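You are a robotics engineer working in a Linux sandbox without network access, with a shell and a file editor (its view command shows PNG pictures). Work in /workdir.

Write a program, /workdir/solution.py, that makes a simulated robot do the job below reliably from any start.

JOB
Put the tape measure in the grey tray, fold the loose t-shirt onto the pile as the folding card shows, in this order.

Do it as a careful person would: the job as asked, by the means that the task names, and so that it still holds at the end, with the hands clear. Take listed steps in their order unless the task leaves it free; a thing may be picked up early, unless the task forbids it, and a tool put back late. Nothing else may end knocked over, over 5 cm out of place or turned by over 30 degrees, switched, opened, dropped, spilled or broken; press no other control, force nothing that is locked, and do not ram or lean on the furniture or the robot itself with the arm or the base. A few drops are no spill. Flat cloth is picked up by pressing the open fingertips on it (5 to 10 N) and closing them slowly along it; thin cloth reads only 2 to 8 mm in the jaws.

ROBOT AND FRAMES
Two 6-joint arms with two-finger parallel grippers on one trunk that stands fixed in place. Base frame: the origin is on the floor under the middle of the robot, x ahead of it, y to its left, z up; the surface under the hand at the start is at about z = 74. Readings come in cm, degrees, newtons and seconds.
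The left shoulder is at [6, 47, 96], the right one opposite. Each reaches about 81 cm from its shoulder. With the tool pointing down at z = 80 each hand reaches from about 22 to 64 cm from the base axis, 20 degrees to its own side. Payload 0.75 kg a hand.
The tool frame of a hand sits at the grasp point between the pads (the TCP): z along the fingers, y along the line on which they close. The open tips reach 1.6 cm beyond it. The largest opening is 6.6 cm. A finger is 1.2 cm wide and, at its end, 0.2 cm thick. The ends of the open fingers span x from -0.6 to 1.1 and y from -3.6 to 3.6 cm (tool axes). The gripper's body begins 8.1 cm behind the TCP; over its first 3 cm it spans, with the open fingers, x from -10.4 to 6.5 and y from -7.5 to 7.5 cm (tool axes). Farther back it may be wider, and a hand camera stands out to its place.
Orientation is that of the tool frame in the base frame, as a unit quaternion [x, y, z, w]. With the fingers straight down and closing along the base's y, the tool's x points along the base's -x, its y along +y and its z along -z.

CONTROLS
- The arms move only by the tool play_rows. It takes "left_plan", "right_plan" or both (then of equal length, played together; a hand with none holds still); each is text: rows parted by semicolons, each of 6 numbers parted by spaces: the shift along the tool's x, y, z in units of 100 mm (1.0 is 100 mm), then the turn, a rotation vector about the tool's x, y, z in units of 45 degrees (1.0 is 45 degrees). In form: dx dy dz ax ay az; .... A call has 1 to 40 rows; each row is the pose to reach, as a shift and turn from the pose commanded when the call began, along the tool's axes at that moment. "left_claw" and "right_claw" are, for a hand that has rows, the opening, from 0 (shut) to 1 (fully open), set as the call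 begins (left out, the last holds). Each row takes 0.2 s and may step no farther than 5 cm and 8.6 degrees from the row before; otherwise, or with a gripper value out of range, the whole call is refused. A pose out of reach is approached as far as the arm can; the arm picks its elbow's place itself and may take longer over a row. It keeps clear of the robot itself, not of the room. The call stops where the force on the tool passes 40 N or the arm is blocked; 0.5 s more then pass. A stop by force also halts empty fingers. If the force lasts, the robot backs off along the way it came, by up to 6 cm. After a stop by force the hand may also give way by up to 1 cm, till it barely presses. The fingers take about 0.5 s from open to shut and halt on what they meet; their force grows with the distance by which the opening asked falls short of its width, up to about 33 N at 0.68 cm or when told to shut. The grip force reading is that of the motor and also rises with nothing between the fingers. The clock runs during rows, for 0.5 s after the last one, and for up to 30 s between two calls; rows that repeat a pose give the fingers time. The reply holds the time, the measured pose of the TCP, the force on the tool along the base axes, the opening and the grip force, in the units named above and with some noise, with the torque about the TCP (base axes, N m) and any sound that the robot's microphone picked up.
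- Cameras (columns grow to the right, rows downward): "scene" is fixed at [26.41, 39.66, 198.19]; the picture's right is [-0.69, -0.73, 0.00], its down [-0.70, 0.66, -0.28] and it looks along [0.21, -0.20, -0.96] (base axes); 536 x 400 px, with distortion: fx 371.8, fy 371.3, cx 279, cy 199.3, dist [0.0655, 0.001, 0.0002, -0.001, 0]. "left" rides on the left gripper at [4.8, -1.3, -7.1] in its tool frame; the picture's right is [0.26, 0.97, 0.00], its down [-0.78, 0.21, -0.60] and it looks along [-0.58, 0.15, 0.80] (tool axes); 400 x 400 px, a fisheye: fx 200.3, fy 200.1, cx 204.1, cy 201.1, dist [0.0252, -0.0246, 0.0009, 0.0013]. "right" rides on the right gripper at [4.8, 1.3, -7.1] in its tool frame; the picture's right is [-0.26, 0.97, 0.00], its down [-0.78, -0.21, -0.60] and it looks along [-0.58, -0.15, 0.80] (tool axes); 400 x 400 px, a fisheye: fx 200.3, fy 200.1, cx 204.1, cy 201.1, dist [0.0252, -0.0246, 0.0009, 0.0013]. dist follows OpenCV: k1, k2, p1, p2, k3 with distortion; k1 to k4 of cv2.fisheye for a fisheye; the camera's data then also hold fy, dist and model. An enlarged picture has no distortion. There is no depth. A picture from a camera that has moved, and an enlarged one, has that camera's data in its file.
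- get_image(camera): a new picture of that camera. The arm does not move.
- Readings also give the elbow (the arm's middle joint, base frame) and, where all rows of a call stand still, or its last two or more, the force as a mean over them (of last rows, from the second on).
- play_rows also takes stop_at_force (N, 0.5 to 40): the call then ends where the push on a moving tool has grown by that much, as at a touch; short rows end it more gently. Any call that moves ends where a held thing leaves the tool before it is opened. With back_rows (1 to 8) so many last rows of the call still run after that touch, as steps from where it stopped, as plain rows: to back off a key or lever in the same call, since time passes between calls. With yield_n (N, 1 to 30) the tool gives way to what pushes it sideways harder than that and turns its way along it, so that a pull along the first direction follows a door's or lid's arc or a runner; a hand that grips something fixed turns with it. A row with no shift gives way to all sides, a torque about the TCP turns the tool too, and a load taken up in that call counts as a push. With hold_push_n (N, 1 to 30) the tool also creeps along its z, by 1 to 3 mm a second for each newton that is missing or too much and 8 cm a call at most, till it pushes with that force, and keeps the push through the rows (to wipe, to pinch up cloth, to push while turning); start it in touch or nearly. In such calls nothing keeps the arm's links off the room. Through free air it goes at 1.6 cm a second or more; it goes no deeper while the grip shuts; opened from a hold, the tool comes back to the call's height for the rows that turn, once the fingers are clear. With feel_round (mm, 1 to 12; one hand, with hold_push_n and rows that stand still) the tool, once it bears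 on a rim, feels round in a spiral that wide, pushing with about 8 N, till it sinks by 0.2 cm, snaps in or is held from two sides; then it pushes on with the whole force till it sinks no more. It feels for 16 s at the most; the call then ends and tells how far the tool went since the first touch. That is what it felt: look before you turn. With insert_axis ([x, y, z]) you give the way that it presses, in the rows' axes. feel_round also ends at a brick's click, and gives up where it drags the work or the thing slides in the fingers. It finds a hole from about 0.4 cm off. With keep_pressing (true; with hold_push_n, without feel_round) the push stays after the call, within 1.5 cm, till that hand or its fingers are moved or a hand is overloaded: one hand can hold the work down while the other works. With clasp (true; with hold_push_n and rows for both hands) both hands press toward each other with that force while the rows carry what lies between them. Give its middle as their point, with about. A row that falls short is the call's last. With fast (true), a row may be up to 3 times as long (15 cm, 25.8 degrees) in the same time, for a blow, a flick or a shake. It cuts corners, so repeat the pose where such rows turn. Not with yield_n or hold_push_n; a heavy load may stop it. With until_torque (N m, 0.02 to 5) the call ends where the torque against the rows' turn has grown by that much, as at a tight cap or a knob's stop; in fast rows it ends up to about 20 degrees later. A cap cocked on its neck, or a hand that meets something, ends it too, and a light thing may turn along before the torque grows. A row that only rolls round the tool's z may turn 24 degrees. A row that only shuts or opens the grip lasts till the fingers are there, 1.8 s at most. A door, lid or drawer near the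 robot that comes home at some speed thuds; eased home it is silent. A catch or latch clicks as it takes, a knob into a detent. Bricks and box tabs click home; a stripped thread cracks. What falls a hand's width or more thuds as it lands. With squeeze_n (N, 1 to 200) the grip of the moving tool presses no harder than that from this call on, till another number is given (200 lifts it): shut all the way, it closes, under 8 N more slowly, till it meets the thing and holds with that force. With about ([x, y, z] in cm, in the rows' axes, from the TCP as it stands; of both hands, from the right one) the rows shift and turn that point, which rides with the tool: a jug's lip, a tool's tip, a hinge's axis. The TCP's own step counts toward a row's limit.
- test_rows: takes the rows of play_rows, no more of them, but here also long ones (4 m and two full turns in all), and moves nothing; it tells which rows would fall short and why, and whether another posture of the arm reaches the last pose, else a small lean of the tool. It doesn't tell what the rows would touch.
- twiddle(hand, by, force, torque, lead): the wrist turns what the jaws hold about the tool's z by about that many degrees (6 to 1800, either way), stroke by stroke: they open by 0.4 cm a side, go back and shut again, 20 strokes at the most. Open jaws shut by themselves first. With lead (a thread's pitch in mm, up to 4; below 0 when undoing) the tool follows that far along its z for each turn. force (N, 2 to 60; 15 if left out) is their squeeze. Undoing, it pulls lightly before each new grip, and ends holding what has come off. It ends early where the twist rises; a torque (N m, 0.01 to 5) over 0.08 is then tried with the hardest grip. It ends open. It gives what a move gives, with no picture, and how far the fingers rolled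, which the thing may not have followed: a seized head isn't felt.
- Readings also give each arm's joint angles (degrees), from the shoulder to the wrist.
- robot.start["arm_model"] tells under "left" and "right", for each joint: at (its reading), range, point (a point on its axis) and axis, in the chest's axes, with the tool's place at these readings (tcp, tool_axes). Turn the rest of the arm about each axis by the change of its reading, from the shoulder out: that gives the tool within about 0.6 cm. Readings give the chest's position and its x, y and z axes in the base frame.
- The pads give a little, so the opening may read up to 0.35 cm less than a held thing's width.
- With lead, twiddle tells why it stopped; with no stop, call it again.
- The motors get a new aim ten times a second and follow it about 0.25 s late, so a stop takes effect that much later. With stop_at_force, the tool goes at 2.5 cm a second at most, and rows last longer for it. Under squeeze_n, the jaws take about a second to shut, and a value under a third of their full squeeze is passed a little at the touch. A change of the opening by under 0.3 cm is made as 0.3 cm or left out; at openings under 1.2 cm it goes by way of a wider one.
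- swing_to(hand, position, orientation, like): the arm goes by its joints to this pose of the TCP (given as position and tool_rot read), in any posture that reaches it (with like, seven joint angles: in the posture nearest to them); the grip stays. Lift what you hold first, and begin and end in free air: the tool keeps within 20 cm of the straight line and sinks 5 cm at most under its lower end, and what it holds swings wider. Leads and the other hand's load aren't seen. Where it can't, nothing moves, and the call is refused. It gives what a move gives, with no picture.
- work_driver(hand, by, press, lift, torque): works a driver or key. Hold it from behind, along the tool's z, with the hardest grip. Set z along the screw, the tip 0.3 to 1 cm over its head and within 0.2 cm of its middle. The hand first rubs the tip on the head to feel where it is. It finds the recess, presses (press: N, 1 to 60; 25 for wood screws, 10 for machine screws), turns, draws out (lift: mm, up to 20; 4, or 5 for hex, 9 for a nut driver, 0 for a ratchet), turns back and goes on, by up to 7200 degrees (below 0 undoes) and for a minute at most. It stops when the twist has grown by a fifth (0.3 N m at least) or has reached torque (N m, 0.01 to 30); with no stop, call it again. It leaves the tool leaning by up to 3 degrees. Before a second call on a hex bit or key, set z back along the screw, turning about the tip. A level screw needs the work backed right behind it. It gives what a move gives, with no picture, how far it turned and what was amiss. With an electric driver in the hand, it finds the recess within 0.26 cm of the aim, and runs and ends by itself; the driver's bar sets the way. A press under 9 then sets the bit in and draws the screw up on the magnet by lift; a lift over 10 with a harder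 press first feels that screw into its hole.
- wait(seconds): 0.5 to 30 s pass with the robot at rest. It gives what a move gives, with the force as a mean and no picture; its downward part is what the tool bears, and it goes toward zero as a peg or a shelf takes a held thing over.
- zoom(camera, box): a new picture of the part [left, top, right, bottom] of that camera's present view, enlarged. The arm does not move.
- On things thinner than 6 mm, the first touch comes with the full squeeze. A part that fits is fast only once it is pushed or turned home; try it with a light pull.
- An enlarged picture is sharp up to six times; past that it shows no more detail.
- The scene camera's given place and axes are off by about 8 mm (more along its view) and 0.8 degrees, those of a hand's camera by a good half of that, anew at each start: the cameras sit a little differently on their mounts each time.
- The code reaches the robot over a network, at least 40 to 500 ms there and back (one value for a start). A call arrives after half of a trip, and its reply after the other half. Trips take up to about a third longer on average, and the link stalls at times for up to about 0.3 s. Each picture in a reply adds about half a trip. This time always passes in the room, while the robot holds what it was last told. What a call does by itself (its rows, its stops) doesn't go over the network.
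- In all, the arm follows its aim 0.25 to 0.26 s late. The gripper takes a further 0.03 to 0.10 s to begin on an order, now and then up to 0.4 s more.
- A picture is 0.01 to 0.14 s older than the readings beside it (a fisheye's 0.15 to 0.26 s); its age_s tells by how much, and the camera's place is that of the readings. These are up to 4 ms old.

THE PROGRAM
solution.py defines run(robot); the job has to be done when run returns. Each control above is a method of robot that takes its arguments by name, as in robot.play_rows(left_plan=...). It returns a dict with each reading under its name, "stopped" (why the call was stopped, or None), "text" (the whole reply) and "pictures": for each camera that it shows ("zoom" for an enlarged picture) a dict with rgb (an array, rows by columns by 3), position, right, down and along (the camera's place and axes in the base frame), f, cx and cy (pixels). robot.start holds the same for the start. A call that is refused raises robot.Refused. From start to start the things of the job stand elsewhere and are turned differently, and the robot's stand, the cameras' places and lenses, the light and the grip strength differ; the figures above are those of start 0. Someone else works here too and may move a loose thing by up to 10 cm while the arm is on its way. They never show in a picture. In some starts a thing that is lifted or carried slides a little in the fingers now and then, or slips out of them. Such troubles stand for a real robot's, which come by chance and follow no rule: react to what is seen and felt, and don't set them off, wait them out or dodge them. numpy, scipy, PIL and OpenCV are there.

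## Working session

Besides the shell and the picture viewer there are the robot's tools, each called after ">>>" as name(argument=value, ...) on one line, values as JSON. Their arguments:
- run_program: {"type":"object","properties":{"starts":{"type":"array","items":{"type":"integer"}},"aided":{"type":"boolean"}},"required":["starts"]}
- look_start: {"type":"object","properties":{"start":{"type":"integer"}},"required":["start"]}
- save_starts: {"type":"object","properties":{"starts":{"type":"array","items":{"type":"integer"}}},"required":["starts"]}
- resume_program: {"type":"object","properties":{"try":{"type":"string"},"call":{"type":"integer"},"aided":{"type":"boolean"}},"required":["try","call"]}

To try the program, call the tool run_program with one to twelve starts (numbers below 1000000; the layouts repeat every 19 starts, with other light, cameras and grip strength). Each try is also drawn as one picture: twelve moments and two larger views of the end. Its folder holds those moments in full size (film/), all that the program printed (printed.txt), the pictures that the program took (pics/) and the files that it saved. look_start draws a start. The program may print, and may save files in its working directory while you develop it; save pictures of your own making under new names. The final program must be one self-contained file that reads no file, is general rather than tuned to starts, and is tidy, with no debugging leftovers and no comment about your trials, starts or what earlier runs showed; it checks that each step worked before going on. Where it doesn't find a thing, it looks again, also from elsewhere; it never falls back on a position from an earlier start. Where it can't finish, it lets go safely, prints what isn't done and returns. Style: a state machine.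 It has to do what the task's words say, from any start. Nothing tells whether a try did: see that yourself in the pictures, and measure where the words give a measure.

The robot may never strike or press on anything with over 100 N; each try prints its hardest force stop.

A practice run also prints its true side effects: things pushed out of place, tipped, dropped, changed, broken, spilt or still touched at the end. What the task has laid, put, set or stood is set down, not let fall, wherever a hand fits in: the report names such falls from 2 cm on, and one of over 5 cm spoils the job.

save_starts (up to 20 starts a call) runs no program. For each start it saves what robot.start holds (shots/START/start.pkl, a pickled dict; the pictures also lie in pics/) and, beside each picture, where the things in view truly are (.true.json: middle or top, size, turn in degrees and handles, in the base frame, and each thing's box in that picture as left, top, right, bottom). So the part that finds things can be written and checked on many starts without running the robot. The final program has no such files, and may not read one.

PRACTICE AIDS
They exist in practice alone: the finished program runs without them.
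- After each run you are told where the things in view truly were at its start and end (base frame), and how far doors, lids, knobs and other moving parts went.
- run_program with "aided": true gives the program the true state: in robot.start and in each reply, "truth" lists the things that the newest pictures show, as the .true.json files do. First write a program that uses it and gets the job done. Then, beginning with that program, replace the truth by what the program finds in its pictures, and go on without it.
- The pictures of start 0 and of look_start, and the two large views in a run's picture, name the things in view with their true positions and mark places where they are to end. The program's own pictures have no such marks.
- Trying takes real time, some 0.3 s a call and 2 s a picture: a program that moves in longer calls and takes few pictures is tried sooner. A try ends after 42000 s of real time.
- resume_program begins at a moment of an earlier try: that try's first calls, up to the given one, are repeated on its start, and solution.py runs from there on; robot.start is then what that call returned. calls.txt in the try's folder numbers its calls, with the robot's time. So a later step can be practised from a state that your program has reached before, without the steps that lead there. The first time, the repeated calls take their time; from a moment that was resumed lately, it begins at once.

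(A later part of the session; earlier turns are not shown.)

```bash
cd /workdir; ls; ls runs | head -80; cat dev/lib0.py
```

```text
dev
pics
runs
shots
solution.py
start0
002_start0
003_start3
004_start0
004_start12
004_start5
004_start8
005_start0
005_start1
005_start10
005_start12
005_start13
005_start17
005_start18
005_start3
005_start5
005_start7
005_start8
005_start9
006_start0
006_start11
006_start15
006_start16
006_start2
006_start5
006_start6
006_start7
007_start0
007_start1
007_start10
007_start12
007_start13
007_start17
007_start3
007_start5
007_start6
007_start7
007_start8
007_start9
008_start0
008_start10
008_start5
008_start7
import numpy as np, cv2, time, pickle, os
from scipy.spatial.transform import Rotation as Rot, Slerp
np.set_printoptions(precision=2, suppress=True, linewidth=200)
SH={'left':np.array([6,47,96.]),'right':np.array([6,-47,96.])}
DOWN=Rot.from_quat([0,1,0,0])
def ori(yaw=0,tilt=0,lean=0):
    # yaw about base z; tilt: fingers point toward heading; lean: fingers point to the left of heading
    return Rot.from_euler('z',yaw,degrees=True)*Rot.from_euler('y',-tilt,degrees=True)*Rot.from_euler('x',lean,degrees=True)*DOWN
class Bot:
    def __init__(s,robot):
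        s.r=robot; s.last=robot.start; s.n=0
    def pos(s,h): return np.array(s.last[h+'_position'],float)
    def rot(s,h): return Rot.from_quat(s.last[h+'_tool_rot'])
    def call(s,name,**k):
        t=time.time()
        r=getattr(s.r,name)(**k); s.n+=1
        if 'left_position' in r: s.last=r
        s.dt=time.time()-t
        return r
    def show(s,tag=''):
        L=s.last
        o=f"#{s.n} {tag} t={L['clock']} real={s.dt:.1f} stop={L['stopped']}"
        for h in('left','right'):
            o+=f"\n    {h[0]} p={s.pos(h)} z={s.rot(h).apply([0,0,1])} F={L[h+'_contact_force']} w={L[h+'_gripper_width']} g={L[h+'_finger_force']}"
        print(o)
    def rows(s,h,poses):
        p0,r0=s.pos(h),s.rot(h); inv=r0.inv()
        return '; '.join(' '.join(f'{v:.4f}' for v in np.r_[inv.apply(p-p0)/10,(inv*r).as_rotvec(degrees=True)/45]) for p,r in poses)
    def path(s,way,step=3.0,ang=7.0,hold=0,**k):
        """way: {hand:[(p,r),...]} equal lengths."""
        hands=list(way); cur={h:(s.pos(h),s.rot(h)) for h in hands}; out={h:[] for h in hands}
        for i in range(len(way[hands[0]])):
            n=1; tg={}
            for h in hands:
                p,r=way[h][i]; p=np.array(p,float); r=cur[h][1] if r is None else r; tg[h]=(p,r)
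                n=max(n,int(np.ceil(np.linalg.norm(p-cur[h][0])/step)),int(np.ceil(np.degrees((cur[h][1].inv()*r).magnitude())/ang)))
            for h in hands:
                p,r=tg[h]; p0,r0=cur[h]; rv=(r0.inv()*r).as_rotvec()
                for j in range(1,n+1): out[h].append((p0+(p-p0)*j/n,r0*Rot.from_rotvec(rv*j/n)))
                cur[h]=tg[h]
        for h in hands: out[h]+= [out[h][-1]]*hold
        N=len(out[hands[0]]); base={h:(s.pos(h),s.rot(h)) for h in hands}
        for a in range(0,N,40):
            kk=dict(k)
            for h in hands:
                p0,r0=base[h]; inv=r0.inv()
                kk[h+'_plan']='; '.join(' '.join(f'{v:.4f}' for v in np.r_[inv.apply(p-p0)/10,(inv*r).as_rotvec(degrees=True)/45]) for p,r in out[h][a:a+40])
                base[h]=out[h][a:a+40][-1]
            r=s.call('play_rows',**kk)
            if r['stopped']: break
        return r
    def go(s,h,p,r=None,claw=None,**k):
        if claw is not None: k[h+'_claw']=claw
        return s.path({h:[(p,r)]},**k)
    def still(s,hands,n=1,claw=None,**k):
        if isinstance(hands,str): hands=[hands]
        for h in hands:
            k[h+'_plan']='; '.join(['0 0 0 0 0 0']*n)
            if claw is not None: k[h+'_claw']=claw
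        return s.call('play_rows',**k)
    def pic(s,cam):
        r=s.call('get_image',camera=cam); s.truth=r.get('truth'); return r['pictures'][cam]
    def zoomat(s,p,half,cam='scene'):
        c=s.r.start['pictures'].get('scene') or pickle.load(open('/workdir/dev/scene.pkl','rb'))
        d=np.array(p,float)-c['position']; z=d@c['along']
        u=c['cx']+c['f']*(d@c['right'])/z; v=c['cy']+c['f']*(d@c['down'])/z; w=c['f']*half/z
        r=s.call('zoom',camera='scene',box=[int(max(0,u-w*1.34)),int(max(0,v-w)),int(min(536,u+w*1.34)),int(min(400,v+w))]); s.truth=r.get('truth')
        return r['pictures']['zoom']
    def shirt(s):
        for t in s.truth or []:
            if t['name']=='blue t-shirt': print('    SHIRT',{k:v for k,v in t.items() if k not in('name','corners')})
TIP=np.array([0.3,0,1.6])
def tcp(tip,r): return np.array(tip,float)-r.apply(TIP)
def wrist_r(h,tip,r): return np.linalg.norm(tcp(tip,r)-r.apply([0,0,20.0])-SH[h])
def ry(a): return Rot.from_euler('y',-a,degrees=True)   # fingers swing toward +x
def rx(a): return Rot.from_euler('x',a,degrees=True)    # fingers swing toward +y
def rz(a): return Rot.from_euler('z',a,degrees=True)
def startno(): return int(os.getcwd().split('start')[-1].split('_')[0])
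def _tips(s,way,**k): return s.path({h:[(tcp(p,r),r) for p,r in w] for h,w in way.items()},**k)
def _tip(s,h): return s.pos(h)+s.rot(h).apply(TIP)
def _show(s,tag=''):
    L=s.last
    o=f"#{s.n} {tag} t={L['clock']} real={s.dt:.0f} stop={L['stopped']}"
    for h in('left','right'):
        o+=f"\n    {h[0]} tip={s.tip(h)} z={s.rot(h).apply([0,0,1])} F={L[h+'_contact_force']} w={L[h+'_gripper_width']} g={L[h+'_finger_force']}"
    extra=[l for l in L['text'].split('\n') if not l.startswith(('left_','right_','clock','chest','left joints','right joints'))]
    if extra: o+='\n    '+' | '.join(extra)
    print(o,flush=True)
def _pinch(s,tg,w=5.0,push=7,z=74.3,zup=79,rows=5):
    claws={h+'_claw':w/6.6 for h in tg}
    s.tips({h:[([p[0],p[1],zup],r)] for h,(p,r) in tg.items()},step=4.5,ang=8.4,**claws); s.show('above')
    s.tips({h:[([p[0],p[1],z+0.9],r)] for h,(p,r) in tg.items()},step=1.5,hold=1); s.show('low')
    h0=list(tg)[0]
    ax=[float(v) for v in s.rot(h0).inv().apply([0,0,-1])]
    s.still(list(tg),rows,hold_push_n=push,insert_axis=ax); s.show('push')
    s.still(list(tg),2,claw=0,hold_push_n=push,insert_axis=ax); s.show('close')
Bot.tips=_tips; Bot.tip=_tip; Bot.show=_show; Bot.pinch=_pinch
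def project(c,P):
    P=np.asarray(P,float); d=P-np.array(c['position']); x=d@np.array(c['right']); y=d@np.array(c['down']); z=d@np.array(c['along'])
    k=c.get('dist'); m=c.get('model')
    if m=='fisheye':
        r=np.hypot(x,y)+1e-9; t=np.arctan2(r,z); s=t*(1+k[0]*t**2+k[1]*t**4+k[2]*t**6+k[3]*t**8)/r; a,b=x*s,y*s
    else:
        a,b=x/z,y/z
        if k is not None:
            r2=a*a+b*b; s=1+k[0]*r2+k[1]*r2**2+k[4]*r2**3
            a,b=a*s+2*k[2]*a*b+k[3]*(r2+2*a*a), b*s+k[2]*(r2+2*b*b)+2*k[3]*a*b
    return np.stack([c['cx']+c['f']*a,c['cy']+c.get('fy',c['f'])*b],-1)
def topview(c,z=74.2,x0=15,x1=80,y0=-40,y1=62,ppc=8,grid=True):
    X,Y=np.meshgrid(x1-(np.arange(int((x1-x0)*ppc))+.5)/ppc,y1-(np.arange(int((y1-y0)*ppc))+.5)/ppc,indexing='ij')
    uv=project(c,np.stack([X,Y,np.full_like(X,z)],-1)).astype(np.float32)
    im=cv2.remap(c['rgb'],uv[...,0],uv[...,1],cv2.INTER_CUBIC)[:,:,::-1].copy()
    if grid:
        for x in range(int(np.ceil(x0/10))*10,int(x1),10):
            for y in range(int(np.ceil(y0/10))*10,int(y1),10):
                cv2.drawMarker(im,(int((y1-y)*ppc),int((x1-x)*ppc)),(0,0,255),0,5,1)
            cv2.putText(im,str(x),(0,int((x1-x)*ppc)+4),0,.35,(0,0,255))
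        for y in range(int(np.ceil(y0/10))*10,int(y1),10): cv2.putText(im,str(y),(int((y1-y)*ppc)-8,im.shape[0]-3),0,.35,(0,0,255))
    return im
def loadpic(f):
    import json
    c=json.load(open(f[:-4]+'.json')); c['rgb']=cv2.imread(f)[:,:,::-1].copy(); return c
L1=np.hypot(30,6); OFF=np.degrees(np.arctan2(6,30)); L2=30.0; L3=20.0
def ik(h,p,r):
    """joints (waist heading, shoulder, elbow, roll, pitch, roll) for TCP pose; None if too far"""
    z=r.apply([0,0,1]); w=np.asarray(p)-L3*z-SH[h]; hd=np.arctan2(w[1],w[0]); rho=np.hypot(w[0],w[1]); d=np.hypot(rho,w[2])
    if d>L1+L2: return None
    a=np.degrees(np.arctan2(rho,w[2])-np.arccos((L1*L1+d*d-L2*L2)/(2*L1*d)))
    bend=np.degrees(np.arccos(np.clip((d*d-L1*L1-L2*L2)/(2*L1*L2),-1,1)))
    fa=a+bend
    F=Rot.from_euler('z',hd)*Rot.from_euler('y',fa,degrees=True)
    e=(F.inv()*r).as_euler('ZYZ',degrees=True)
    return np.array([np.degrees(hd),a-OFF,bend+OFF,e[0],e[1],e[2]])
def ok(h,p,r,m=2.0):
    q=ik(h,p,r)
    return q is not None and q[1]<70-m and q[2]>OFF+12 and q[2]<176 and q[4]<126-m
def fit(h,tip,r,axis=None,m=2.5):
    """lean r outward (or about axis) as little as needed to reach tip"""
    tip=np.asarray(tip,float)
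    out=tip-SH[h]; out/=np.linalg.norm(out)
    z=r.apply([0,0,1])
    if axis is None: ax=np.cross(z,out); ax/=np.linalg.norm(ax)+1e-9
    else: ax=np.asarray(axis,float); ax=ax*np.sign(np.cross(ax,z)@out)
    for a in range(0,100):
        rr=Rot.from_rotvec(ax*a,degrees=True)*r
        if ok(h,tcp(tip,rr),rr,m): return rr
    print('UNREACHABLE',h,tip); return None
import builtins
_log=[None]
def print(*a,**k):
    if _log[0] is None:
        if 'runs' not in os.getcwd(): return builtins.print(*a,**k)
        _log[0]=open('log.txt','a')
    k['flush']=True; builtins.print(*a,file=_log[0],**k)
def _pinch(s,tg,w=5.0,push=7,z=74.2,zup=78,rows=5):
    claws={h+'_claw':w/6.6 for h in tg}
    s.tips({h:[([p[0],p[1],zup],r)] for h,(p,r) in tg.items()},step=4.8,ang=8.4,**claws)
    s.tips({h:[([p[0],p[1],z+0.6],r)] for h,(p,r) in tg.items()},step=1.5); s.show('low')
    h0=list(tg)[0]
    ax=[float(v) for v in np.mean([s.rot(h).inv().apply([0,0,-1]) for h in tg],0)]
    s.still(list(tg),rows,hold_push_n=push,insert_axis=ax); s.show('push')
    s.still(list(tg),2,claw=0,hold_push_n=push,insert_axis=ax); s.show('close')
def _look(s,c=(46,5,76),half=32,tag=''):
    p=s.zoomat(c,half); s.shirt(); s.k=getattr(s,'k',0)+1
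    cv2.imwrite(f'v{s.k:02d}_{tag}.png',p['rgb'][:,:,::-1]); return p
def _cam(s,h,tag=''):
    p=s.pic(h); s.k=getattr(s,'k',0)+1
    cv2.imwrite(f'v{s.k:02d}_{tag}{h[0]}.png',p['rgb'][:,:,::-1]); return p
def _away(s):
    s.tips({h:[(s.tip(h)*[1,1,0]+[0,0,max(88,s.tip(h)[2])],fit(h,s.tip(h)*[1,1,0]+[0,0,max(88,s.tip(h)[2])],s.rot(h))),([33,sg*45,100],ori(-sg*30,0))] for h,sg in(('left',1),('right',-1))},step=12,ang=20,fast=True); s.show('away')
Bot.pinch=_pinch; Bot.look=_look; Bot.cam=_cam; Bot.away=_away
def V(*a): return np.array(a,float)
def hd(a): return np.array([np.cos(np.radians(a)),np.sin(np.radians(a)),0])
```

```bash
cd /workdir; cat dev/lib1.py; cat dev/fake.py; cat dev/lg.py; cat dev/mont.py
```

```text
from lib0 import *
B=['left','right']; SG={'left':1,'right':-1}; TZ=74.0; UP=V(0,0,1)
def grip(head,slope,roll): return ori(head,slope)*rz(roll)
def at(p,z): return V(p[0],p[1],z)
def ang(v): return np.degrees(np.arctan2(v[1],v[0]))
def wrap(a): return (a+180)%360-180
def both(b,way,**k):
    k.setdefault('step',4.0); k.setdefault('ang',8.4)
    return b.tips({h:[(p,fit(h,p,r)) for p,r in way[h]] for h in way},**k)
def quick(b,way,**k): return both(b,way,step=11,ang=20,fast=True,**k)
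def joints(b,h):
    r=b.last[h+'_joint angles']; m=-SG[h]
    return V(m*r[0],r[1],r[3],m*r[4],r[5],m*r[6])
def fk(h,q):
    a=np.radians(q[1]+OFF); f=np.radians(q[1]+q[2])
    r=rz(q[0])*Rot.from_euler('y',f)*Rot.from_euler('ZYZ',q[3:],degrees=True)
    return SH[h]+rz(q[0]).apply(L1*V(np.sin(a),0,np.cos(a))+L2*V(np.sin(f),0,np.cos(f)))+r.apply([0,0,L3]),r
def goto(b,tg,**k):
    qa={h:joints(b,h) for h in tg}; tg={h:(p,fit(h,p,r)) for h,(p,r) in tg.items()}; qb={h:ik(h,tcp(p,r),r) for h,(p,r) in tg.items()}
    n=max(2,max(int(np.ceil(np.max(abs(qb[h]-qa[h])/V(10,10,12,16,14,16)))) for h in tg)); way={}
    for h in tg:
        way[h]=[]; za=b.tip(h)[2]; zb=tg[h][0][2]
        for u in np.arange(1,n+1)/n:
            p,r=fk(h,qa[h]+(qb[h]-qa[h])*u); t=p+r.apply(TIP); t[2]=max(t[2],za+(zb-za)*u); way[h].append((t,r))
    b.tips(way,step=14,ang=25,fast=True,**k)
    for h in tg:
        if np.abs(joints(b,h)-qb[h]).max()>25:
            print('POSTURE',h,joints(b,h),qb[h]); b.show('bad'); m=-SG[h]; q=qb[h]; p,r=tg[h]
            b.call('swing_to',hand=h,position=[float(x) for x in tcp(p+UP*4,r)],orientation=[float(x) for x in r.as_quat()],like=[float(x) for x in(m*q[0],q[1],0,q[2],m*q[3],q[4],m*q[5])]); b.show('swung')
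def claws(hands,w): return {h+'_claw':w/6.6 for h in hands}
def thing(b,name): return [t for t in b.truth if t['name']==name][0]
class Frame:
    def __init__(s,o,a): s.o=at(o,TZ); s.a=a
    def __call__(s,u,t,z=0): return s.o+hd(s.a)*u+hd(s.a+90)*t+UP*z
    def inv(s,p): d=np.asarray(p)-s.o; return d@hd(s.a),d@hd(s.a+90)
    def __repr__(s): return f'Frame({s.o[:2]},{s.a:.1f})'
def frame2(p,mp,q,mq):
    a=ang(V(*q)-V(*p))-ang(V(*mq)-V(*mp)); f=Frame(V(0,0,0),a)
    return Frame((V(*p)+V(*q))/2-f(*((V(*mp)+V(*mq))/2)),a)
def level(h,p,yaw):
    for t in range(0,50,2):
        for sg in(1,-1):
            r=ori(yaw,sg*t)
            if ok(h,tcp(p,r),r,2.5): return r
    print('NOLEVEL',h,p); return fit(h,p,ori(yaw))
def slide(b,f0,f1,pts,mid=None,push=4,z=0.9,w=5):
    """press on material points and take frame f0 to f1; mid: extra shift at fractions"""
    c=np.mean(list(pts.values()),0); da=wrap(f1.a-f0.a); n=max(2,int(abs(da)/10)+1)
    def F(u):
        a=f0.a+da*u; cc=f0(*c)*(1-u)+f1(*c)*u+(0 if mid is None else mid(u))
        return Frame(cc-Frame(V(0,0,0),a)(*c),a)
    us=np.linspace(0,1,n+1); yaw={}
    for h in pts:
        u=max(us,key=lambda u:np.linalg.norm((F(u)(*pts[h])-SH[h])[:2])); yaw[h]=ang(F(u)(*pts[h])-SH[h])-da*u
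    P=lambda h,u,zz:(F(u)(*pts[h],zz),level(h,F(u)(*pts[h],z),yaw[h]+da*u))
    goto(b,{h:P(h,0,8) for h in pts},**claws(pts,w))
    b.tips({h:[P(h,0,z)] for h in pts},step=3)
    b.still(list(pts),4,hold_push_n=push); b.show('press')
    zz={h:b.tip(h)[2]-TZ for h in pts}
    b.tips({h:[P(h,u,zz[h]) for u in us[1:]] for h in pts},step=1.6,ang=6,hold_push_n=push); b.show('slid')
    b.path({h:[(b.pos(h)+UP*7,None)] for h in pts},step=3.5)
def grab(b,g,kind,slope=40,depth=3.0,back=1.0,w=3.0):
    """g: {hand:(edge point, heading, roll)}"""
    R={h:grip(a,slope,ro) for h,(p,a,ro) in g.items()}
    if kind=='scoop':
        def T(h,f,z):
            lo=min((V(0.25,sg*(w/2+.1),1.6) for sg in(1,-1)),key=lambda v:R[h].apply(v)[2])
            return (at(g[h][0],TZ+z)+hd(g[h][1])*f-R[h].apply(lo),R[h])
        goto(b,{h:(T(h,-1.8,7)[0]+R[h].apply(TIP),R[h]) for h in g},**claws(g,w))
        b.path({h:[T(h,-1.8,0.4)] for h in g},step=2.5)
        k={}
        if len(g)==1: h=list(g)[0]; k['insert_axis']=[float(x) for x in R[h].inv().apply([0,0,-1])]
        b.still(list(g),4,hold_push_n=3,**k); b.show('push')
        b.path({h:[(b.pos(h)+hd(g[h][1])*(depth-(b.pos(h)-T(h,0,0)[0])@hd(g[h][1])),None)] for h in g},step=1.0,hold_push_n=3,**k); b.show('slide')
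        b.still(list(g),1,claw=0); b.show('close')
    else:
        w=4.0; tg={h:(p+hd(a)*(depth-1.9),fit(h,at(p+hd(a)*(depth-1.9),TZ),grip(a,0,ro))) for h,(p,a,ro) in g.items()}
        goto(b,{h:(at(tg[h][0],TZ+7),tg[h][1]) for h in g},**claws(g,w))
        b.tips({h:[(at(tg[h][0],TZ+0.8),tg[h][1])] for h in g},step=2.5)
        b.still(list(g),4,hold_push_n=7); b.show('push')
        b.still(list(g),1,claw=0,hold_push_n=7); b.show('close')
    held={h:b.tip(h) for h in g}
    both(b,{h:[(at(held[h],TZ+3.0)-hd(g[h][1])*(back if kind=='scoop' else 0),R[h])] for h in g},step=2,ang=12,fast=True,**claws(g,0)); b.show('raised')
    return all(b.last[h+'_gripper_width']>0.07 for h in g)
def letgo(b,heads,w=1.8,out=4.5):
    b.still(list(heads),1,claw=w/6.6)
    b.path({h:[(b.pos(h)-hd(a)*out+UP*2.0,None),(b.pos(h)-hd(a)*(out+1)+UP*9,None)] for h,a in heads.items()},step=3.5); b.show('off')
def arc(b,ends,heads,roll,slope=40,k=0.75,start=0,n=8):
    """take the tips over to ends, rolling from roll[h][0] to roll[h][1]"""
    way={}
    for h,e in ends.items():
        p=b.tip(h); r=np.linalg.norm((e-p)[:2])/2; way[h]=[]
        for u in np.arange(1,n+1)/n:
            c=(1-np.cos(np.pi*u))/2; q=p+(e-p)*c
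            q[2]=max(q[2],TZ+r*k*np.sin(np.pi*u)) if not start else q[2]+start*np.sin(np.pi*u)*r
            way[h].append((q,grip(heads[h][0]+(heads[h][1]-heads[h][0])*u,slope,roll[h][0]+(roll[h][1]-roll[h][0])*u)))
    both(b,way,step=3.5,ang=13,fast=True); b.show('arc')
def park(b):
    """park the hands where they hide least of the table"""
    c=np.array(b.r.start['pictures']['scene']['position']); way={}
    for h in B:
        sg=SG[h]; side=c[1]*sg
        a=75 if side>10 else 25
        p=SH[h]+hd(a*sg)*27+UP*2
        way[h]=(p,ori(a*sg))
    goto(b,way)
def snap(b,tag,c=(48,10,74),half=38):
    p=b.zoomat(c,half); b.shirt(); b.k=getattr(b,'k',0)+1
    cv2.imwrite(f'v{b.k:02d}_{tag}.png',p['rgb'][:,:,::-1])
    pickle.dump(dict(pic=p,truth=b.truth,last={k:v for k,v in b.last.items() if k not in('pictures','truth')}),open(f'v{b.k:02d}_{tag}.pkl','wb'))
    return p
if '/tmp/fake' in os.getcwd() or os.environ.get('FAKE'):
    _snap=snap
    def snap(b,tag,c=(48,10,74),half=38):
        p=_snap(b,tag,c,half); t=thing(b,'blue t-shirt')
        def put(f,pts): q=[list(f(*m)) for m in pts]; t['own_corners']=q[:4]; t['neck']=q[4]
        if tag=='start': put(Frame(V(26,6.6,0),6),[(0,16.65),(0,-16.65),(34.2,-25.5),(34.2,25.5),(43.5,0)])
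        if tag=='cross': put(Frame(V(54,-15,0),90),[(0,16.65),(0,-16.65),(34.2,-25.5),(34.2,25.5),(43.5,0)])
        if tag=='laid': put(Frame(V(51,-14,0),90),[(0,-16.65),(0,16.65),(34.2,25.5),(34.2,-25.5),(43.5,0)])
        if tag=='fold2': put(Frame(V(51,-14,0),90),[(0,-2),(0,2),(34.2,-6),(34.2,6),(43.5,0)])
        if tag=='along': put(Frame(V(30,4,0),0),[(0,-2),(0,2),(34.2,-6),(34.2,6),(43.5,0)])
        if tag=='hemup': put(Frame(V(12,4,0),0),[(0,-2),(0,2),(34.2,-6),(34.2,6),(43.5,0)])
        if tag=='moved': put(Frame(V(4,18,0),0),[(0,-2),(0,2),(34.2,-6),(34.2,6),(43.5,0)])
        return p
"""Kinematic stand-in that runs solution.py without physics, to catch errors and joint-limit trouble."""
import sys,os,pickle,copy,importlib.util,numpy as np
sys.path.insert(0,'/workdir/dev')
import lib0
from lib0 import Rot,ik
class Fake:
    class Refused(Exception): pass
    def __init__(s,n):
        s.start=pickle.load(open(f'/workdir/shots/{n%19}/start.pkl','rb')); s.cur=dict(s.start); s.n=0
        import json; import glob; s.cur['truth']=[t for f in sorted(glob.glob(f'/workdir/shots/{n%19}/pics/*.true.json'))[::-1]+['/workdir/shots/5/pics/000_scene.true.json','/workdir/shots/0/pics/000_scene.true.json'] for t in json.load(open(f))['things']]
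    def play_rows(s,**k):
        s.n+=1; c=dict(s.cur); c['pictures']={}; N=set()
        for h in('left','right'):
            if h+'_claw' in k: c[h+'_gripper_width']=max(0.3,k[h+'_claw']*6.6)
            if h+'_plan' not in k: continue
            rows=np.array([[float(x) for x in r.split()] for r in k[h+'_plan'].split(';')]); N.add(len(rows)); assert len(rows)<=40
            p0=np.array(c[h+'_position']); r0=Rot.from_quat(c[h+'_tool_rot']); pp,rp=p0,r0; f=3 if k.get('fast') else 1; jr=c[h+'_joint angles']; m=-1 if h=='left' else 1; qp=np.array([m*jr[0],jr[1],jr[3],m*jr[4],jr[5],m*jr[6]]); warn=set()
            for i,row in enumerate(rows):
                p=p0+r0.apply(row[:3]*10); r=r0*Rot.from_rotvec(row[3:]*45,degrees=True)
                assert np.linalg.norm(p-pp)<=5*f+1e-6,('step',s.n,h,np.linalg.norm(p-pp)); assert np.degrees((rp.inv()*r).magnitude())<=8.6*f+1e-6,('turn',s.n,h)
                for u in(.25,.5,.75,1):
                    q=ik(h,pp+(p-pp)*u,rp*Rot.from_rotvec((rp.inv()*r).as_rotvec()*u))
                    if q is None: warn.add('far'); continue
                    alt=[q.copy(),q*[1,1,1,1,-1,1]+[0,0,0,180,0,180]]
                    for a in alt:
                        for j in(3,5): a[j]=qp[j]+(a[j]-qp[j]+180)%360-180
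                    q=min(alt,key=lambda a:np.abs(a-qp).sum())
                    if q[1]>70: warn.add('shoulder')
                    if q[4]>126 or q[4]<-105: warn.add('pitch')
                    if abs(q[3]-qp[3])>10: warn.add('singular')
                    if abs(q[3])>168: warn.add('roll1')
                    if abs(q[5])>168: warn.add('roll2')
                    qp=q
                pp,rp=p,r
            m=-1 if h=='left' else 1; c[h+'_joint angles']=[m*qp[0],qp[1],0,qp[2],m*qp[3],qp[4],m*qp[5]]
            if warn: sys.stderr.write(f'call {s.n} {h} {warn} end {pp.round(1)} q {qp.round()}\n')
            c[h+'_position']=list(pp); c[h+'_tool_rot']=list(rp.as_quat())
        assert len(N)==1; c['clock']=round(c['clock']+0.2*N.pop()+0.7,1); s.cur=c; return c
    def get_image(s,camera): s.n+=1; return dict(s.cur,pictures={camera:s.start['pictures'][camera]})
    def zoom(s,camera,box): s.n+=1; return dict(s.cur,pictures={'zoom':s.start['pictures'][camera]})
    def swing_to(s,hand,position,orientation,like):
        s.n+=1; sys.stderr.write(f'call {s.n} swing {hand}\n'); s.cur=dict(s.cur); s.cur.update({hand+'_position':position,hand+'_tool_rot':orientation,hand+'_joint angles':like}); return s.cur
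    def wait(s,seconds): s.n+=1; return s.cur
    def test_rows(s,**k): return dict(s.cur)
if __name__=='__main__':
    for n in map(int,sys.argv[1:]):
        os.makedirs(f'/tmp/fake/runs_start{n}',exist_ok=True); os.chdir(f'/tmp/fake/runs_start{n}'); lib0._log[0]=open('log.txt','w')
        sp=importlib.util.spec_from_file_location('sol','/workdir/solution.py'); m=importlib.util.module_from_spec(sp); sp.loader.exec_module(m)
        f=Fake(n); sys.stderr.write(f'--- {n}\n'); m.run(f); sys.stderr.write(f'    clock {f.cur["clock"]}\n')
import sys,re
# compact log: lg.py dir [regex of tags]
t=open(sys.argv[1]+'/log.txt').read(); pat=sys.argv[2] if len(sys.argv)>2 else '.'
for blk in re.split(r'\n(?=[^ ])',t):
    L=blk.split('\n')
    if not re.search(pat,blk): continue
    o=L[0][:160]
    for l in L[1:]:
        m=re.match(r'\s+([lr]) tip=\[(.*?)\].*F=\[(.*?)\] w=(\S+) g=(\S+)',l)
        if m: o+=f" | {m[1]} {' '.join(f'{float(x):.1f}' for x in m[2].split())} F {m[3].replace(',','')} w{m[4]}"
        elif 'SHIRT' in l: o+=' top'+re.search(r"top_z': ([\d.]+)",l)[1]
        else: o+=' !'+l.strip()[:200]
    print(o.replace(' stop=None',''))
import sys,cv2,numpy as np,glob,os
def mont(files,out,cols=3,h=400):
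    ims=[]
    for f in files:
        im=cv2.imread(f); s=min(h/im.shape[0],h*1.34/im.shape[1]); im=cv2.resize(im,None,fx=s,fy=s,interpolation=cv2.INTER_AREA if s<1 else cv2.INTER_CUBIC)
        c=np.zeros((h,int(h*1.34)+1,3),np.uint8); c[:im.shape[0],:im.shape[1]]=im[:h,:c.shape[1]]
        p=f.split('/'); cv2.putText(c,(p[1] if len(p)>2 else '')[:14]+' '+p[-1][:-4],(3,14),0,0.5,(0,0,255),1); ims.append(c)
    while len(ims)%cols: ims.append(np.zeros_like(ims[0]))
    cv2.imwrite(out,np.vstack([np.hstack(ims[i:i+cols]) for i in range(0,len(ims),cols)]))
if __name__=='__main__':
    a=sys.argv[1:]; cols=3; h=400
    while a[0].startswith('-'):
        if a[0]=='-c': cols=int(a[1])
        if a[0]=='-h': h=int(a[1])
        a=a[2:]
    mont(a,'/tmp/m.png',cols,h)
```

```bash
cd /workdir; cat runs/007_start10/solution.py; cat solution.py
```

```text
import sys; sys.path.insert(0,'/workdir/dev')
from lib1 import *
S,P='scoop','pinch'
VAR={0:(S,S,S,'T1'),1:(S,S,S,'T3'),3:(P,P,P,'T1p'),5:(P,S,S,'T1h'),6:(S,P,S,'T3p'),7:(P,P,S,'T3'),8:(S,S,P,'T1h'),9:(P,S,S,'T2p'),10:(S,P,S,'T1'),12:(P,P,S,'T1p'),13:(S,S,S,'T3h'),17:(P,S,S,'T3p')}
def run(robot):
    v=startno(); b=Bot(robot); g1,g2,g3,T=VAR[v]; print(time.ctime(),VAR[v])
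    def see(tag,free=True):
        if free: park(b)
        snap(b,tag)
        t=thing(b,'blue t-shirt'); return [V(*p) for p in t['own_corners']],V(*t['neck'])
    def take(g,kind,**k):
        if grab(b,g,kind,**k): return True
        print('MISSED'); snap(b,'missed'); letgo(b,{h:g[h][1] for h in g},w=3)
        return grab(b,g,P,depth=4.0)
    C,N=see('start')
    tape=V(*thing(b,'tape measure')['centre']); tray=V(*thing(b,'grey tray')['centre'])
    if not [t for t in b.truth if t['name']=='folded blue t-shirt']: snap(b,'pile',(45,45,78),20)
    piles=[t for t in b.truth if t['name']=='folded blue t-shirt']; pile=max(piles,key=lambda t:t['centre'][2])
    r=ori(45)
    goto(b,{'right':(at(tape,83),r)},right_claw=1); both(b,{'right':[(at(tape,77.5),r)]},hold=1); both(b,{'right':[(at(tape,74.5),r)]},step=1.5)
    b.still('right',1,claw=0); b.show('tape'); z=b.tip('right')[2]
    both(b,{'right':[(at(tape,80),r),(at(tray,80),r)]},hold=1); both(b,{'right':[(at(tray,z+0.5),r)]},step=1.5); b.still('right',1,claw=0.9); b.show('put')
    both(b,{'right':[(at(tray,86),r)]})
    # turn the shirt crosswise
    f=frame2((C[0]+C[1])/2,(0,0),N,(43.5,0)); print(f)
    slide(b,f,Frame(V(54,-15,0),90),{'left':(31,12),'right':(9.5,-4.5)},mid=lambda u:V(0,np.interp(u,[0,.28,.55,1],[0,-3,2,0]),0))
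    C,N=see('cross'); f=frame2((C[0]+C[1])/2,(0,0),N,(43.5,0)); print(f)
    # flip
    def side(C,f,hem,cuff):
        return {'left':(C[cuff]+hd(f.a-58)*2.8,f.a-180+20,-90),'right':(C[hem]+hd(f.a-90)*2.2,f.a,90)}
    def rolls(g,m):
        return {h:(p,a,90*np.sign(hd(a)@np.cross(UP,m))) for h,(p,a,ro) in g.items()}
    g=rolls(side(C,f,0,3),V(1,0,0)); print(g)
    if not take(g,g1): return
    snap(b,'held1')
    mat={h:f.inv(b.tip(h)) for h in B}; print('mat',mat)
    y={'right':-14+mat['right'][0],'left':-14+mat['left'][0]+0.5}; dt=mat['left'][1]-mat['right'][1]
    def W(x,z,d,ro,slope=45,hl=-90,hr=90):
        return {'left':(V(x,y['left'],z),grip(hl,slope,g['left'][2]*(2-ro))),'right':(V(x-dt*np.cos(np.radians(d)),y['right'],z-dt*np.sin(np.radians(d))),grip(hr,slope,g['right'][2]*(2-ro)))}
    def mv(*ps,**k): both(b,{h:[p[h] for p in ps] for h in B},**k)
    x0=b.tip('left')[0]
    mv(W(x0+1,86,140,.55,40,-72),W(x0,100,115,.3,45,-75),W(26,114,100,.1,50,-85),W(21,125,90,0,55),step=4.5); b.show('up'); snap(b,'hang')
    mv(W(25,122,90,0,55),W(35,112,85,-.05,50),W(50,99,70,-.2,45,-80,85),W(63,88,50,-.4,45,-70,75),W(71,83,35,-.5,45,-60,70),step=3.5); b.show('laid')
    C,N=see('laid',False); f=frame2(C[1],(0,16.65),N,(43.5,0)); print(f)
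    cur={h:f.inv(b.tip(h)) for h in B}; print('cur',cur)
    ends={h:f(mat[h][0]+(.3 if h=='left' else -.3),-(18.9-mat[h][1]+0.6),2.0) for h in B}
    arc(b,ends,{'left':(-60,-80),'right':(70,85)},{h:(2.5*g[h][2],g[h][2]) for h in B},k=.8,n=6); snap(b,'far')
    letgo(b,{'left':-80,'right':85})
    C,N=see('fold1'); f=frame2(C[1],(0,16.65),N,(43.5,0)); print(f)
    # near side
    g=rolls(side(C,f,1,2),V(1,0,0))
    if not take(g,g2): return
    C,N=see('held2',False); mat={h:f.inv(b.tip(h)) for h in B}; print('mat',mat)
    ends={h:f(mat[h][0],18.9-mat[h][1]+0.6,2.2) for h in B}
    arc(b,ends,{'left':(g['left'][1],-85),'right':(g['right'][1],88)},{h:(g[h][2],2.85*g[h][2]) for h in B}); snap(b,'near')
    letgo(b,{'left':-85,'right':88})
    C,N=see('fold2'); f=frame2((C[0]+C[1])/2,(0,0),N,(43.5,0)); print(f)
    slide(b,f,Frame(V(30,4,0),0),{'left':(29,4.5),'right':(10,-4.5)},z=1.4)
    C,N=see('along'); f=frame2((C[0]+C[1])/2,(0,0),N,(43.5,0)); print(f)
    # hem
    g=rolls({'left':(f(2.5,9.6),f.a-90,0),'right':(f(2.5,-9.6),f.a+90,0)},hd(f.a))
    if not take(g,g3): return
    snap(b,'held3'); mat={h:f.inv(b.tip(h)) for h in B}; print('mat',mat)
    def H(x,z,ro): return {h:(V(x,4+mat[h][1],z),grip(-90*SG[h],42,g[h][2]*(2-ro))) for h in B}
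    x0=f(2.5,0)[0]
    mv(H(x0-1,84,.55),H(28,93,.3),H(28,99,.15),step=3.5,ang=12,fast=True); b.show('up')
    C,N=see('hemup',False); a=ang(N-(b.tip('left')+b.tip('right'))/2); f=Frame(N-hd(a)*43.5,a); print(f)
    ends={h:f(43-mat[h][0],mat[h][1],2.6) for h in B}
    way={}
    for h in B:
        p=b.tip(h); way[h]=[(p+(ends[h]-p)*V(u,u,w_),grip(a-90*SG[h],42,g[h][2]*(2-ro))) for u,w_,ro in((.25,.15,-.1),(.55,.38,-.4),(.8,.65,-.7),(.95,.88,-.8),(1,1,-.85))]
    both(b,way,step=3,ang=12,fast=True); b.show('hem'); snap(b,'hem')
    letgo(b,{h:a-90*SG[h] for h in B})
    C,N=see('fold3'); t=thing(b,'blue t-shirt'); print(t)
    # turn over
    L=22.0; f=Frame(N-hd(a)*L,a); pc=V(*pile['centre']); pa=pile['yaw']+90; top=pile['foot_top_z'][1]; print('pile',pc,pa,top,f)
    kind=P if 'p' in T else S
    if T[:2]=='T1': e,head,span,out=f(-0.3,0),a,L,pa+180
    elif T[:2]=='T2': e,head,span,out=f(L,0),a+180,L,pa
    else: e,head,span,out=f(L/2,9.6),a-90,19,pa-90
    if T[:2]=='T2':
        f2=Frame(V(26,18,0),0); slide(b,f,f2,{'left':(15,5),'right':(5,-6)},z=2); C,N=see('moved'); e=N; head=180
    if 'h' in T:
        q=f(13,-5,1.8); r=level('right',q,ang(q-SH['right'])); r=fit('right',q,ori(ang(q-SH['right']),25))
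        goto(b,{'right':(q+UP*7,r)},right_claw=.5); both(b,{'right':[(q,r)]},step=2.5); b.still('right',4,hold_push_n=4); b.show('hold')
    ro={'T1':90,'T2':90,'T3':-90}[T[:2]]
    okk=grab(b,{'left':(e,head,ro)},kind,depth=4.5,w=4.0,back=0,slope=45 if T[:2]!='T2' else 10); snap(b,'held4'); b.cam('left')
    if 'h' in T: quick(b,{'right':[(b.tip('right')+UP*8,b.rot('right')),(V(30,-35,96),ori(25))]})
    if not okk: return
    p=b.tip('left'); d=hd(head); l=span-2.5; hz=top+l+3.5
    both(b,{'left':[(at(p+d*2,TZ+9),grip(head,25 if T[:2]!='T2' else 5,ro)),(at(p+d*6,TZ+17),grip(head,10 if T[:2]!='T2' else 0,ro)),(at(p+d*7,hz),grip(head,0,ro))]},step=3.5); b.show('hang'); snap(b,'hang2')
    o=hd(out); st=pc-o*(span/2+1.5); en=pc+o*(span/2-2.0)
    r0=grip(head,0,ro); r1=grip(out+180,0,-ro)
    y0=wrap(ang(r0.apply([-1,0,0]))); y1=wrap(ang(r1.apply([-1,0,0]))); print('yaws',y0,y1)
    if T[:2]=='T3': y1=y0+wrap(y1-y0)
    p=b.tip('left')
    both(b,{'left':[(p+(at(st,hz)-p)*u,ori(y0+(y1-y0)*u)) for u in np.arange(1,7)/6]},step=4,ang=12,fast=True); b.show('over'); snap(b,'over',(45,35,84),30)
    def lean(p,lam):
        if T[:2]=='T3': return grip(out+180,lam,-ro)
        return Rot.from_rotvec(hd(ang(p-SH['left'])-90)*lam*(1 if T[:2]=='T1' else -1),degrees=True)*r1
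    lam=45
    while lam>0:
        r=lean(en,lam); tp=at(en,top+2.5); wv=tcp(tp,r)-r.apply([0,0,20])-SH['left']
        if np.hypot(*wv[:2])>17 and ok('left',tcp(tp,r),r,2.5): break
        lam-=5
    print('lam',lam)
    way=[(at(st+(en-st)*u,top+2.5+(l-2)*w_),lean(st+(en-st)*u,lam*u)) for u,w_ in((.12,1),(.4,.75),(.7,.45),(.9,.18),(1,0))]
    both(b,{'left':way},step=2.5); b.show('down'); snap(b,'down',(45,40,80),24); b.cam('left')
    letgo(b,{'left':out+180},w=2.6,out=4)
    park(b); snap(b,'end',(45,45,78),20); print(thing(b,'blue t-shirt')); print(time.ctime())
import sys; sys.path.insert(0,'/workdir/dev')
from lib1 import *
def run(robot):
    v=startno(); b=Bot(robot)
    def see(tag):
        for p in (V(20,15,100),V(14,74,98)):
            goto(b,{'left':(p,ori(ang(p-SH['left']))),'right':(V(14,-72,98),ori(-70))})
            snap(b,tag,(45,52,76),26); P=[t for t in b.truth if t['name']=='folded blue t-shirt']
            if P: break
        print(tag,[(t['centre'],t['yaw'],t['tilt']) for t in P]); t=max(P,key=lambda t:t['centre'][2])
        return Frame(V(*t['centre']),t['yaw']+90)
    def push(f,sg,dist,w,z):
        r=ori(f.a+90*(1 if v%2 else -1)); p=f(0,-sg*12.0,z); d=hd(f.a+90)*sg
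        goto(b,{'left':(p+UP*9,r)},left_claw=w/6.6); both(b,{'left':[(p,r)]},step=2.5); b.show('low')
        for i in range(3):
            both(b,{'left':[(p+d*(2.5+dist)*(i+1)/3,r)]},step=1.5); b.show('push')
        snap(b,'pushed',(45,52,76),26); b.cam('left')
        q=b.tip('left'); both(b,{'left':[(q-d*2,r),(q-d*2+UP*9,r)]})
    z={0:.5,1:1.0,2:1.5}[v%3]
    f=see('start'); push(f,1,18,6.5,z)
    f=see('left'); push(f,-1,16,6.5,z)
    f=see('back'); n={0:5,1:8,2:12}[v%3]
    r=ori(f.a+90); goto(b,{'left':(f(0,0,12),r)},left_claw=1); both(b,{'left':[(f(0,0,5),r)]},step=2.5)
    b.still('left',5,hold_push_n=n); b.show('press'); q=b.tip('left')
    b.tips({'left':[(q+V(0,12,0),rz(20)*r)]},step=1.2,ang=4,hold_push_n=n); b.show('slid')
    both(b,{'left':[(b.tip('left')+UP*9,b.rot('left'))]})
    see('pressed')
```

```bash
cd /workdir; ls start0/pics pics runs/007_start10 | head -80; cat shots/0/pics/000_scene.true.json | head -c 3000; python3 dev/mont.py -c 4 -h 300 runs/007_start10/v*.png
```

```text
pics:

runs/007_start10:
calls.txt
film
film.png
log.txt
pics
printed.txt
solution.py
v01_start.pkl
v01_start.png
v02_cross.pkl
v02_cross.png
v03_missed.pkl
v03_missed.png
v04_held1.pkl
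v04_held1.png
v05_hang.pkl
v05_hang.png
v06_laid.pkl
v06_laid.png
v07_far.pkl
v07_far.png
v08_fold1.pkl
v08_fold1.png
v09_held2.pkl
v09_held2.png
v10_near.pkl
v10_near.png
v11_fold2.pkl
v11_fold2.png
v12_along.pkl
v12_along.png
v13_held3.pkl
v13_held3.png
v14_hemup.pkl
v14_hemup.png
v15_hem.pkl
v15_hem.png
v16_fold3.pkl
v16_fold3.png
v17_held4.pkl
v17_held4.png
v18_l.png

start0/pics:
000_left.json
000_left.png
000_right.json
000_right.png
000_scene.json
000_scene.png
{"time_s": 0.0, "things": [{"name": "tape measure", "centre": [29.2, -17.6, 74.9], "size": [5.0, 5.0, 1.8], "yaw": -51.0, "tilt": 0, "foot_top_z": [74.0, 75.8], "box": [384, 178, 400, 194]}, {"name": "works tray", "top": [40.9, -30.4, 74.4], "size": [10.4, 8.4], "yaw": -58.0}, {"name": "blue t-shirt", "centre": [49.1, 9.0, 74.2], "corners": [[27.8, -9.9, 74.2], [63.2, -14.9, 74.3], [57.9, 35.3, 74.3], [24.3, 23.2, 74.2]], "top_z": 74.8, "own_corners": [[24.3, 23.2, 74.2], [27.8, -9.9, 74.2], [63.2, -14.9, 74.3], [57.9, 35.3, 74.3]], "lies_open": 1.0, "neck": [69.3, 11.2, 74.2], "box": [222, 128, 380, 276]}, {"name": "grey tray", "centre": [40.9, -30.4, 75.0], "size": [11.0, 9.0, 2.0], "yaw": -58.0, "tilt": 0, "foot_top_z": [74.0, 76.0], "box": [376, 125, 408, 158]}, {"name": "folded blue t-shirt", "centre": [41.7, 47.0, 77.1], "size": [18.9, 22.9, 2.1], "yaw": -89.0, "tilt": 0, "foot_top_z": [76.1, 78.2], "box": [186, 250, 268, 336]}, {"name": "folded blue t-shirt", "centre": [41.6, 47.4, 75.0], "size": [18.9, 22.9, 2.1], "yaw": -91.0, "tilt": 0, "foot_top_z": [73.8, 76.2], "box": [196, 299, 268, 338]}]}
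```

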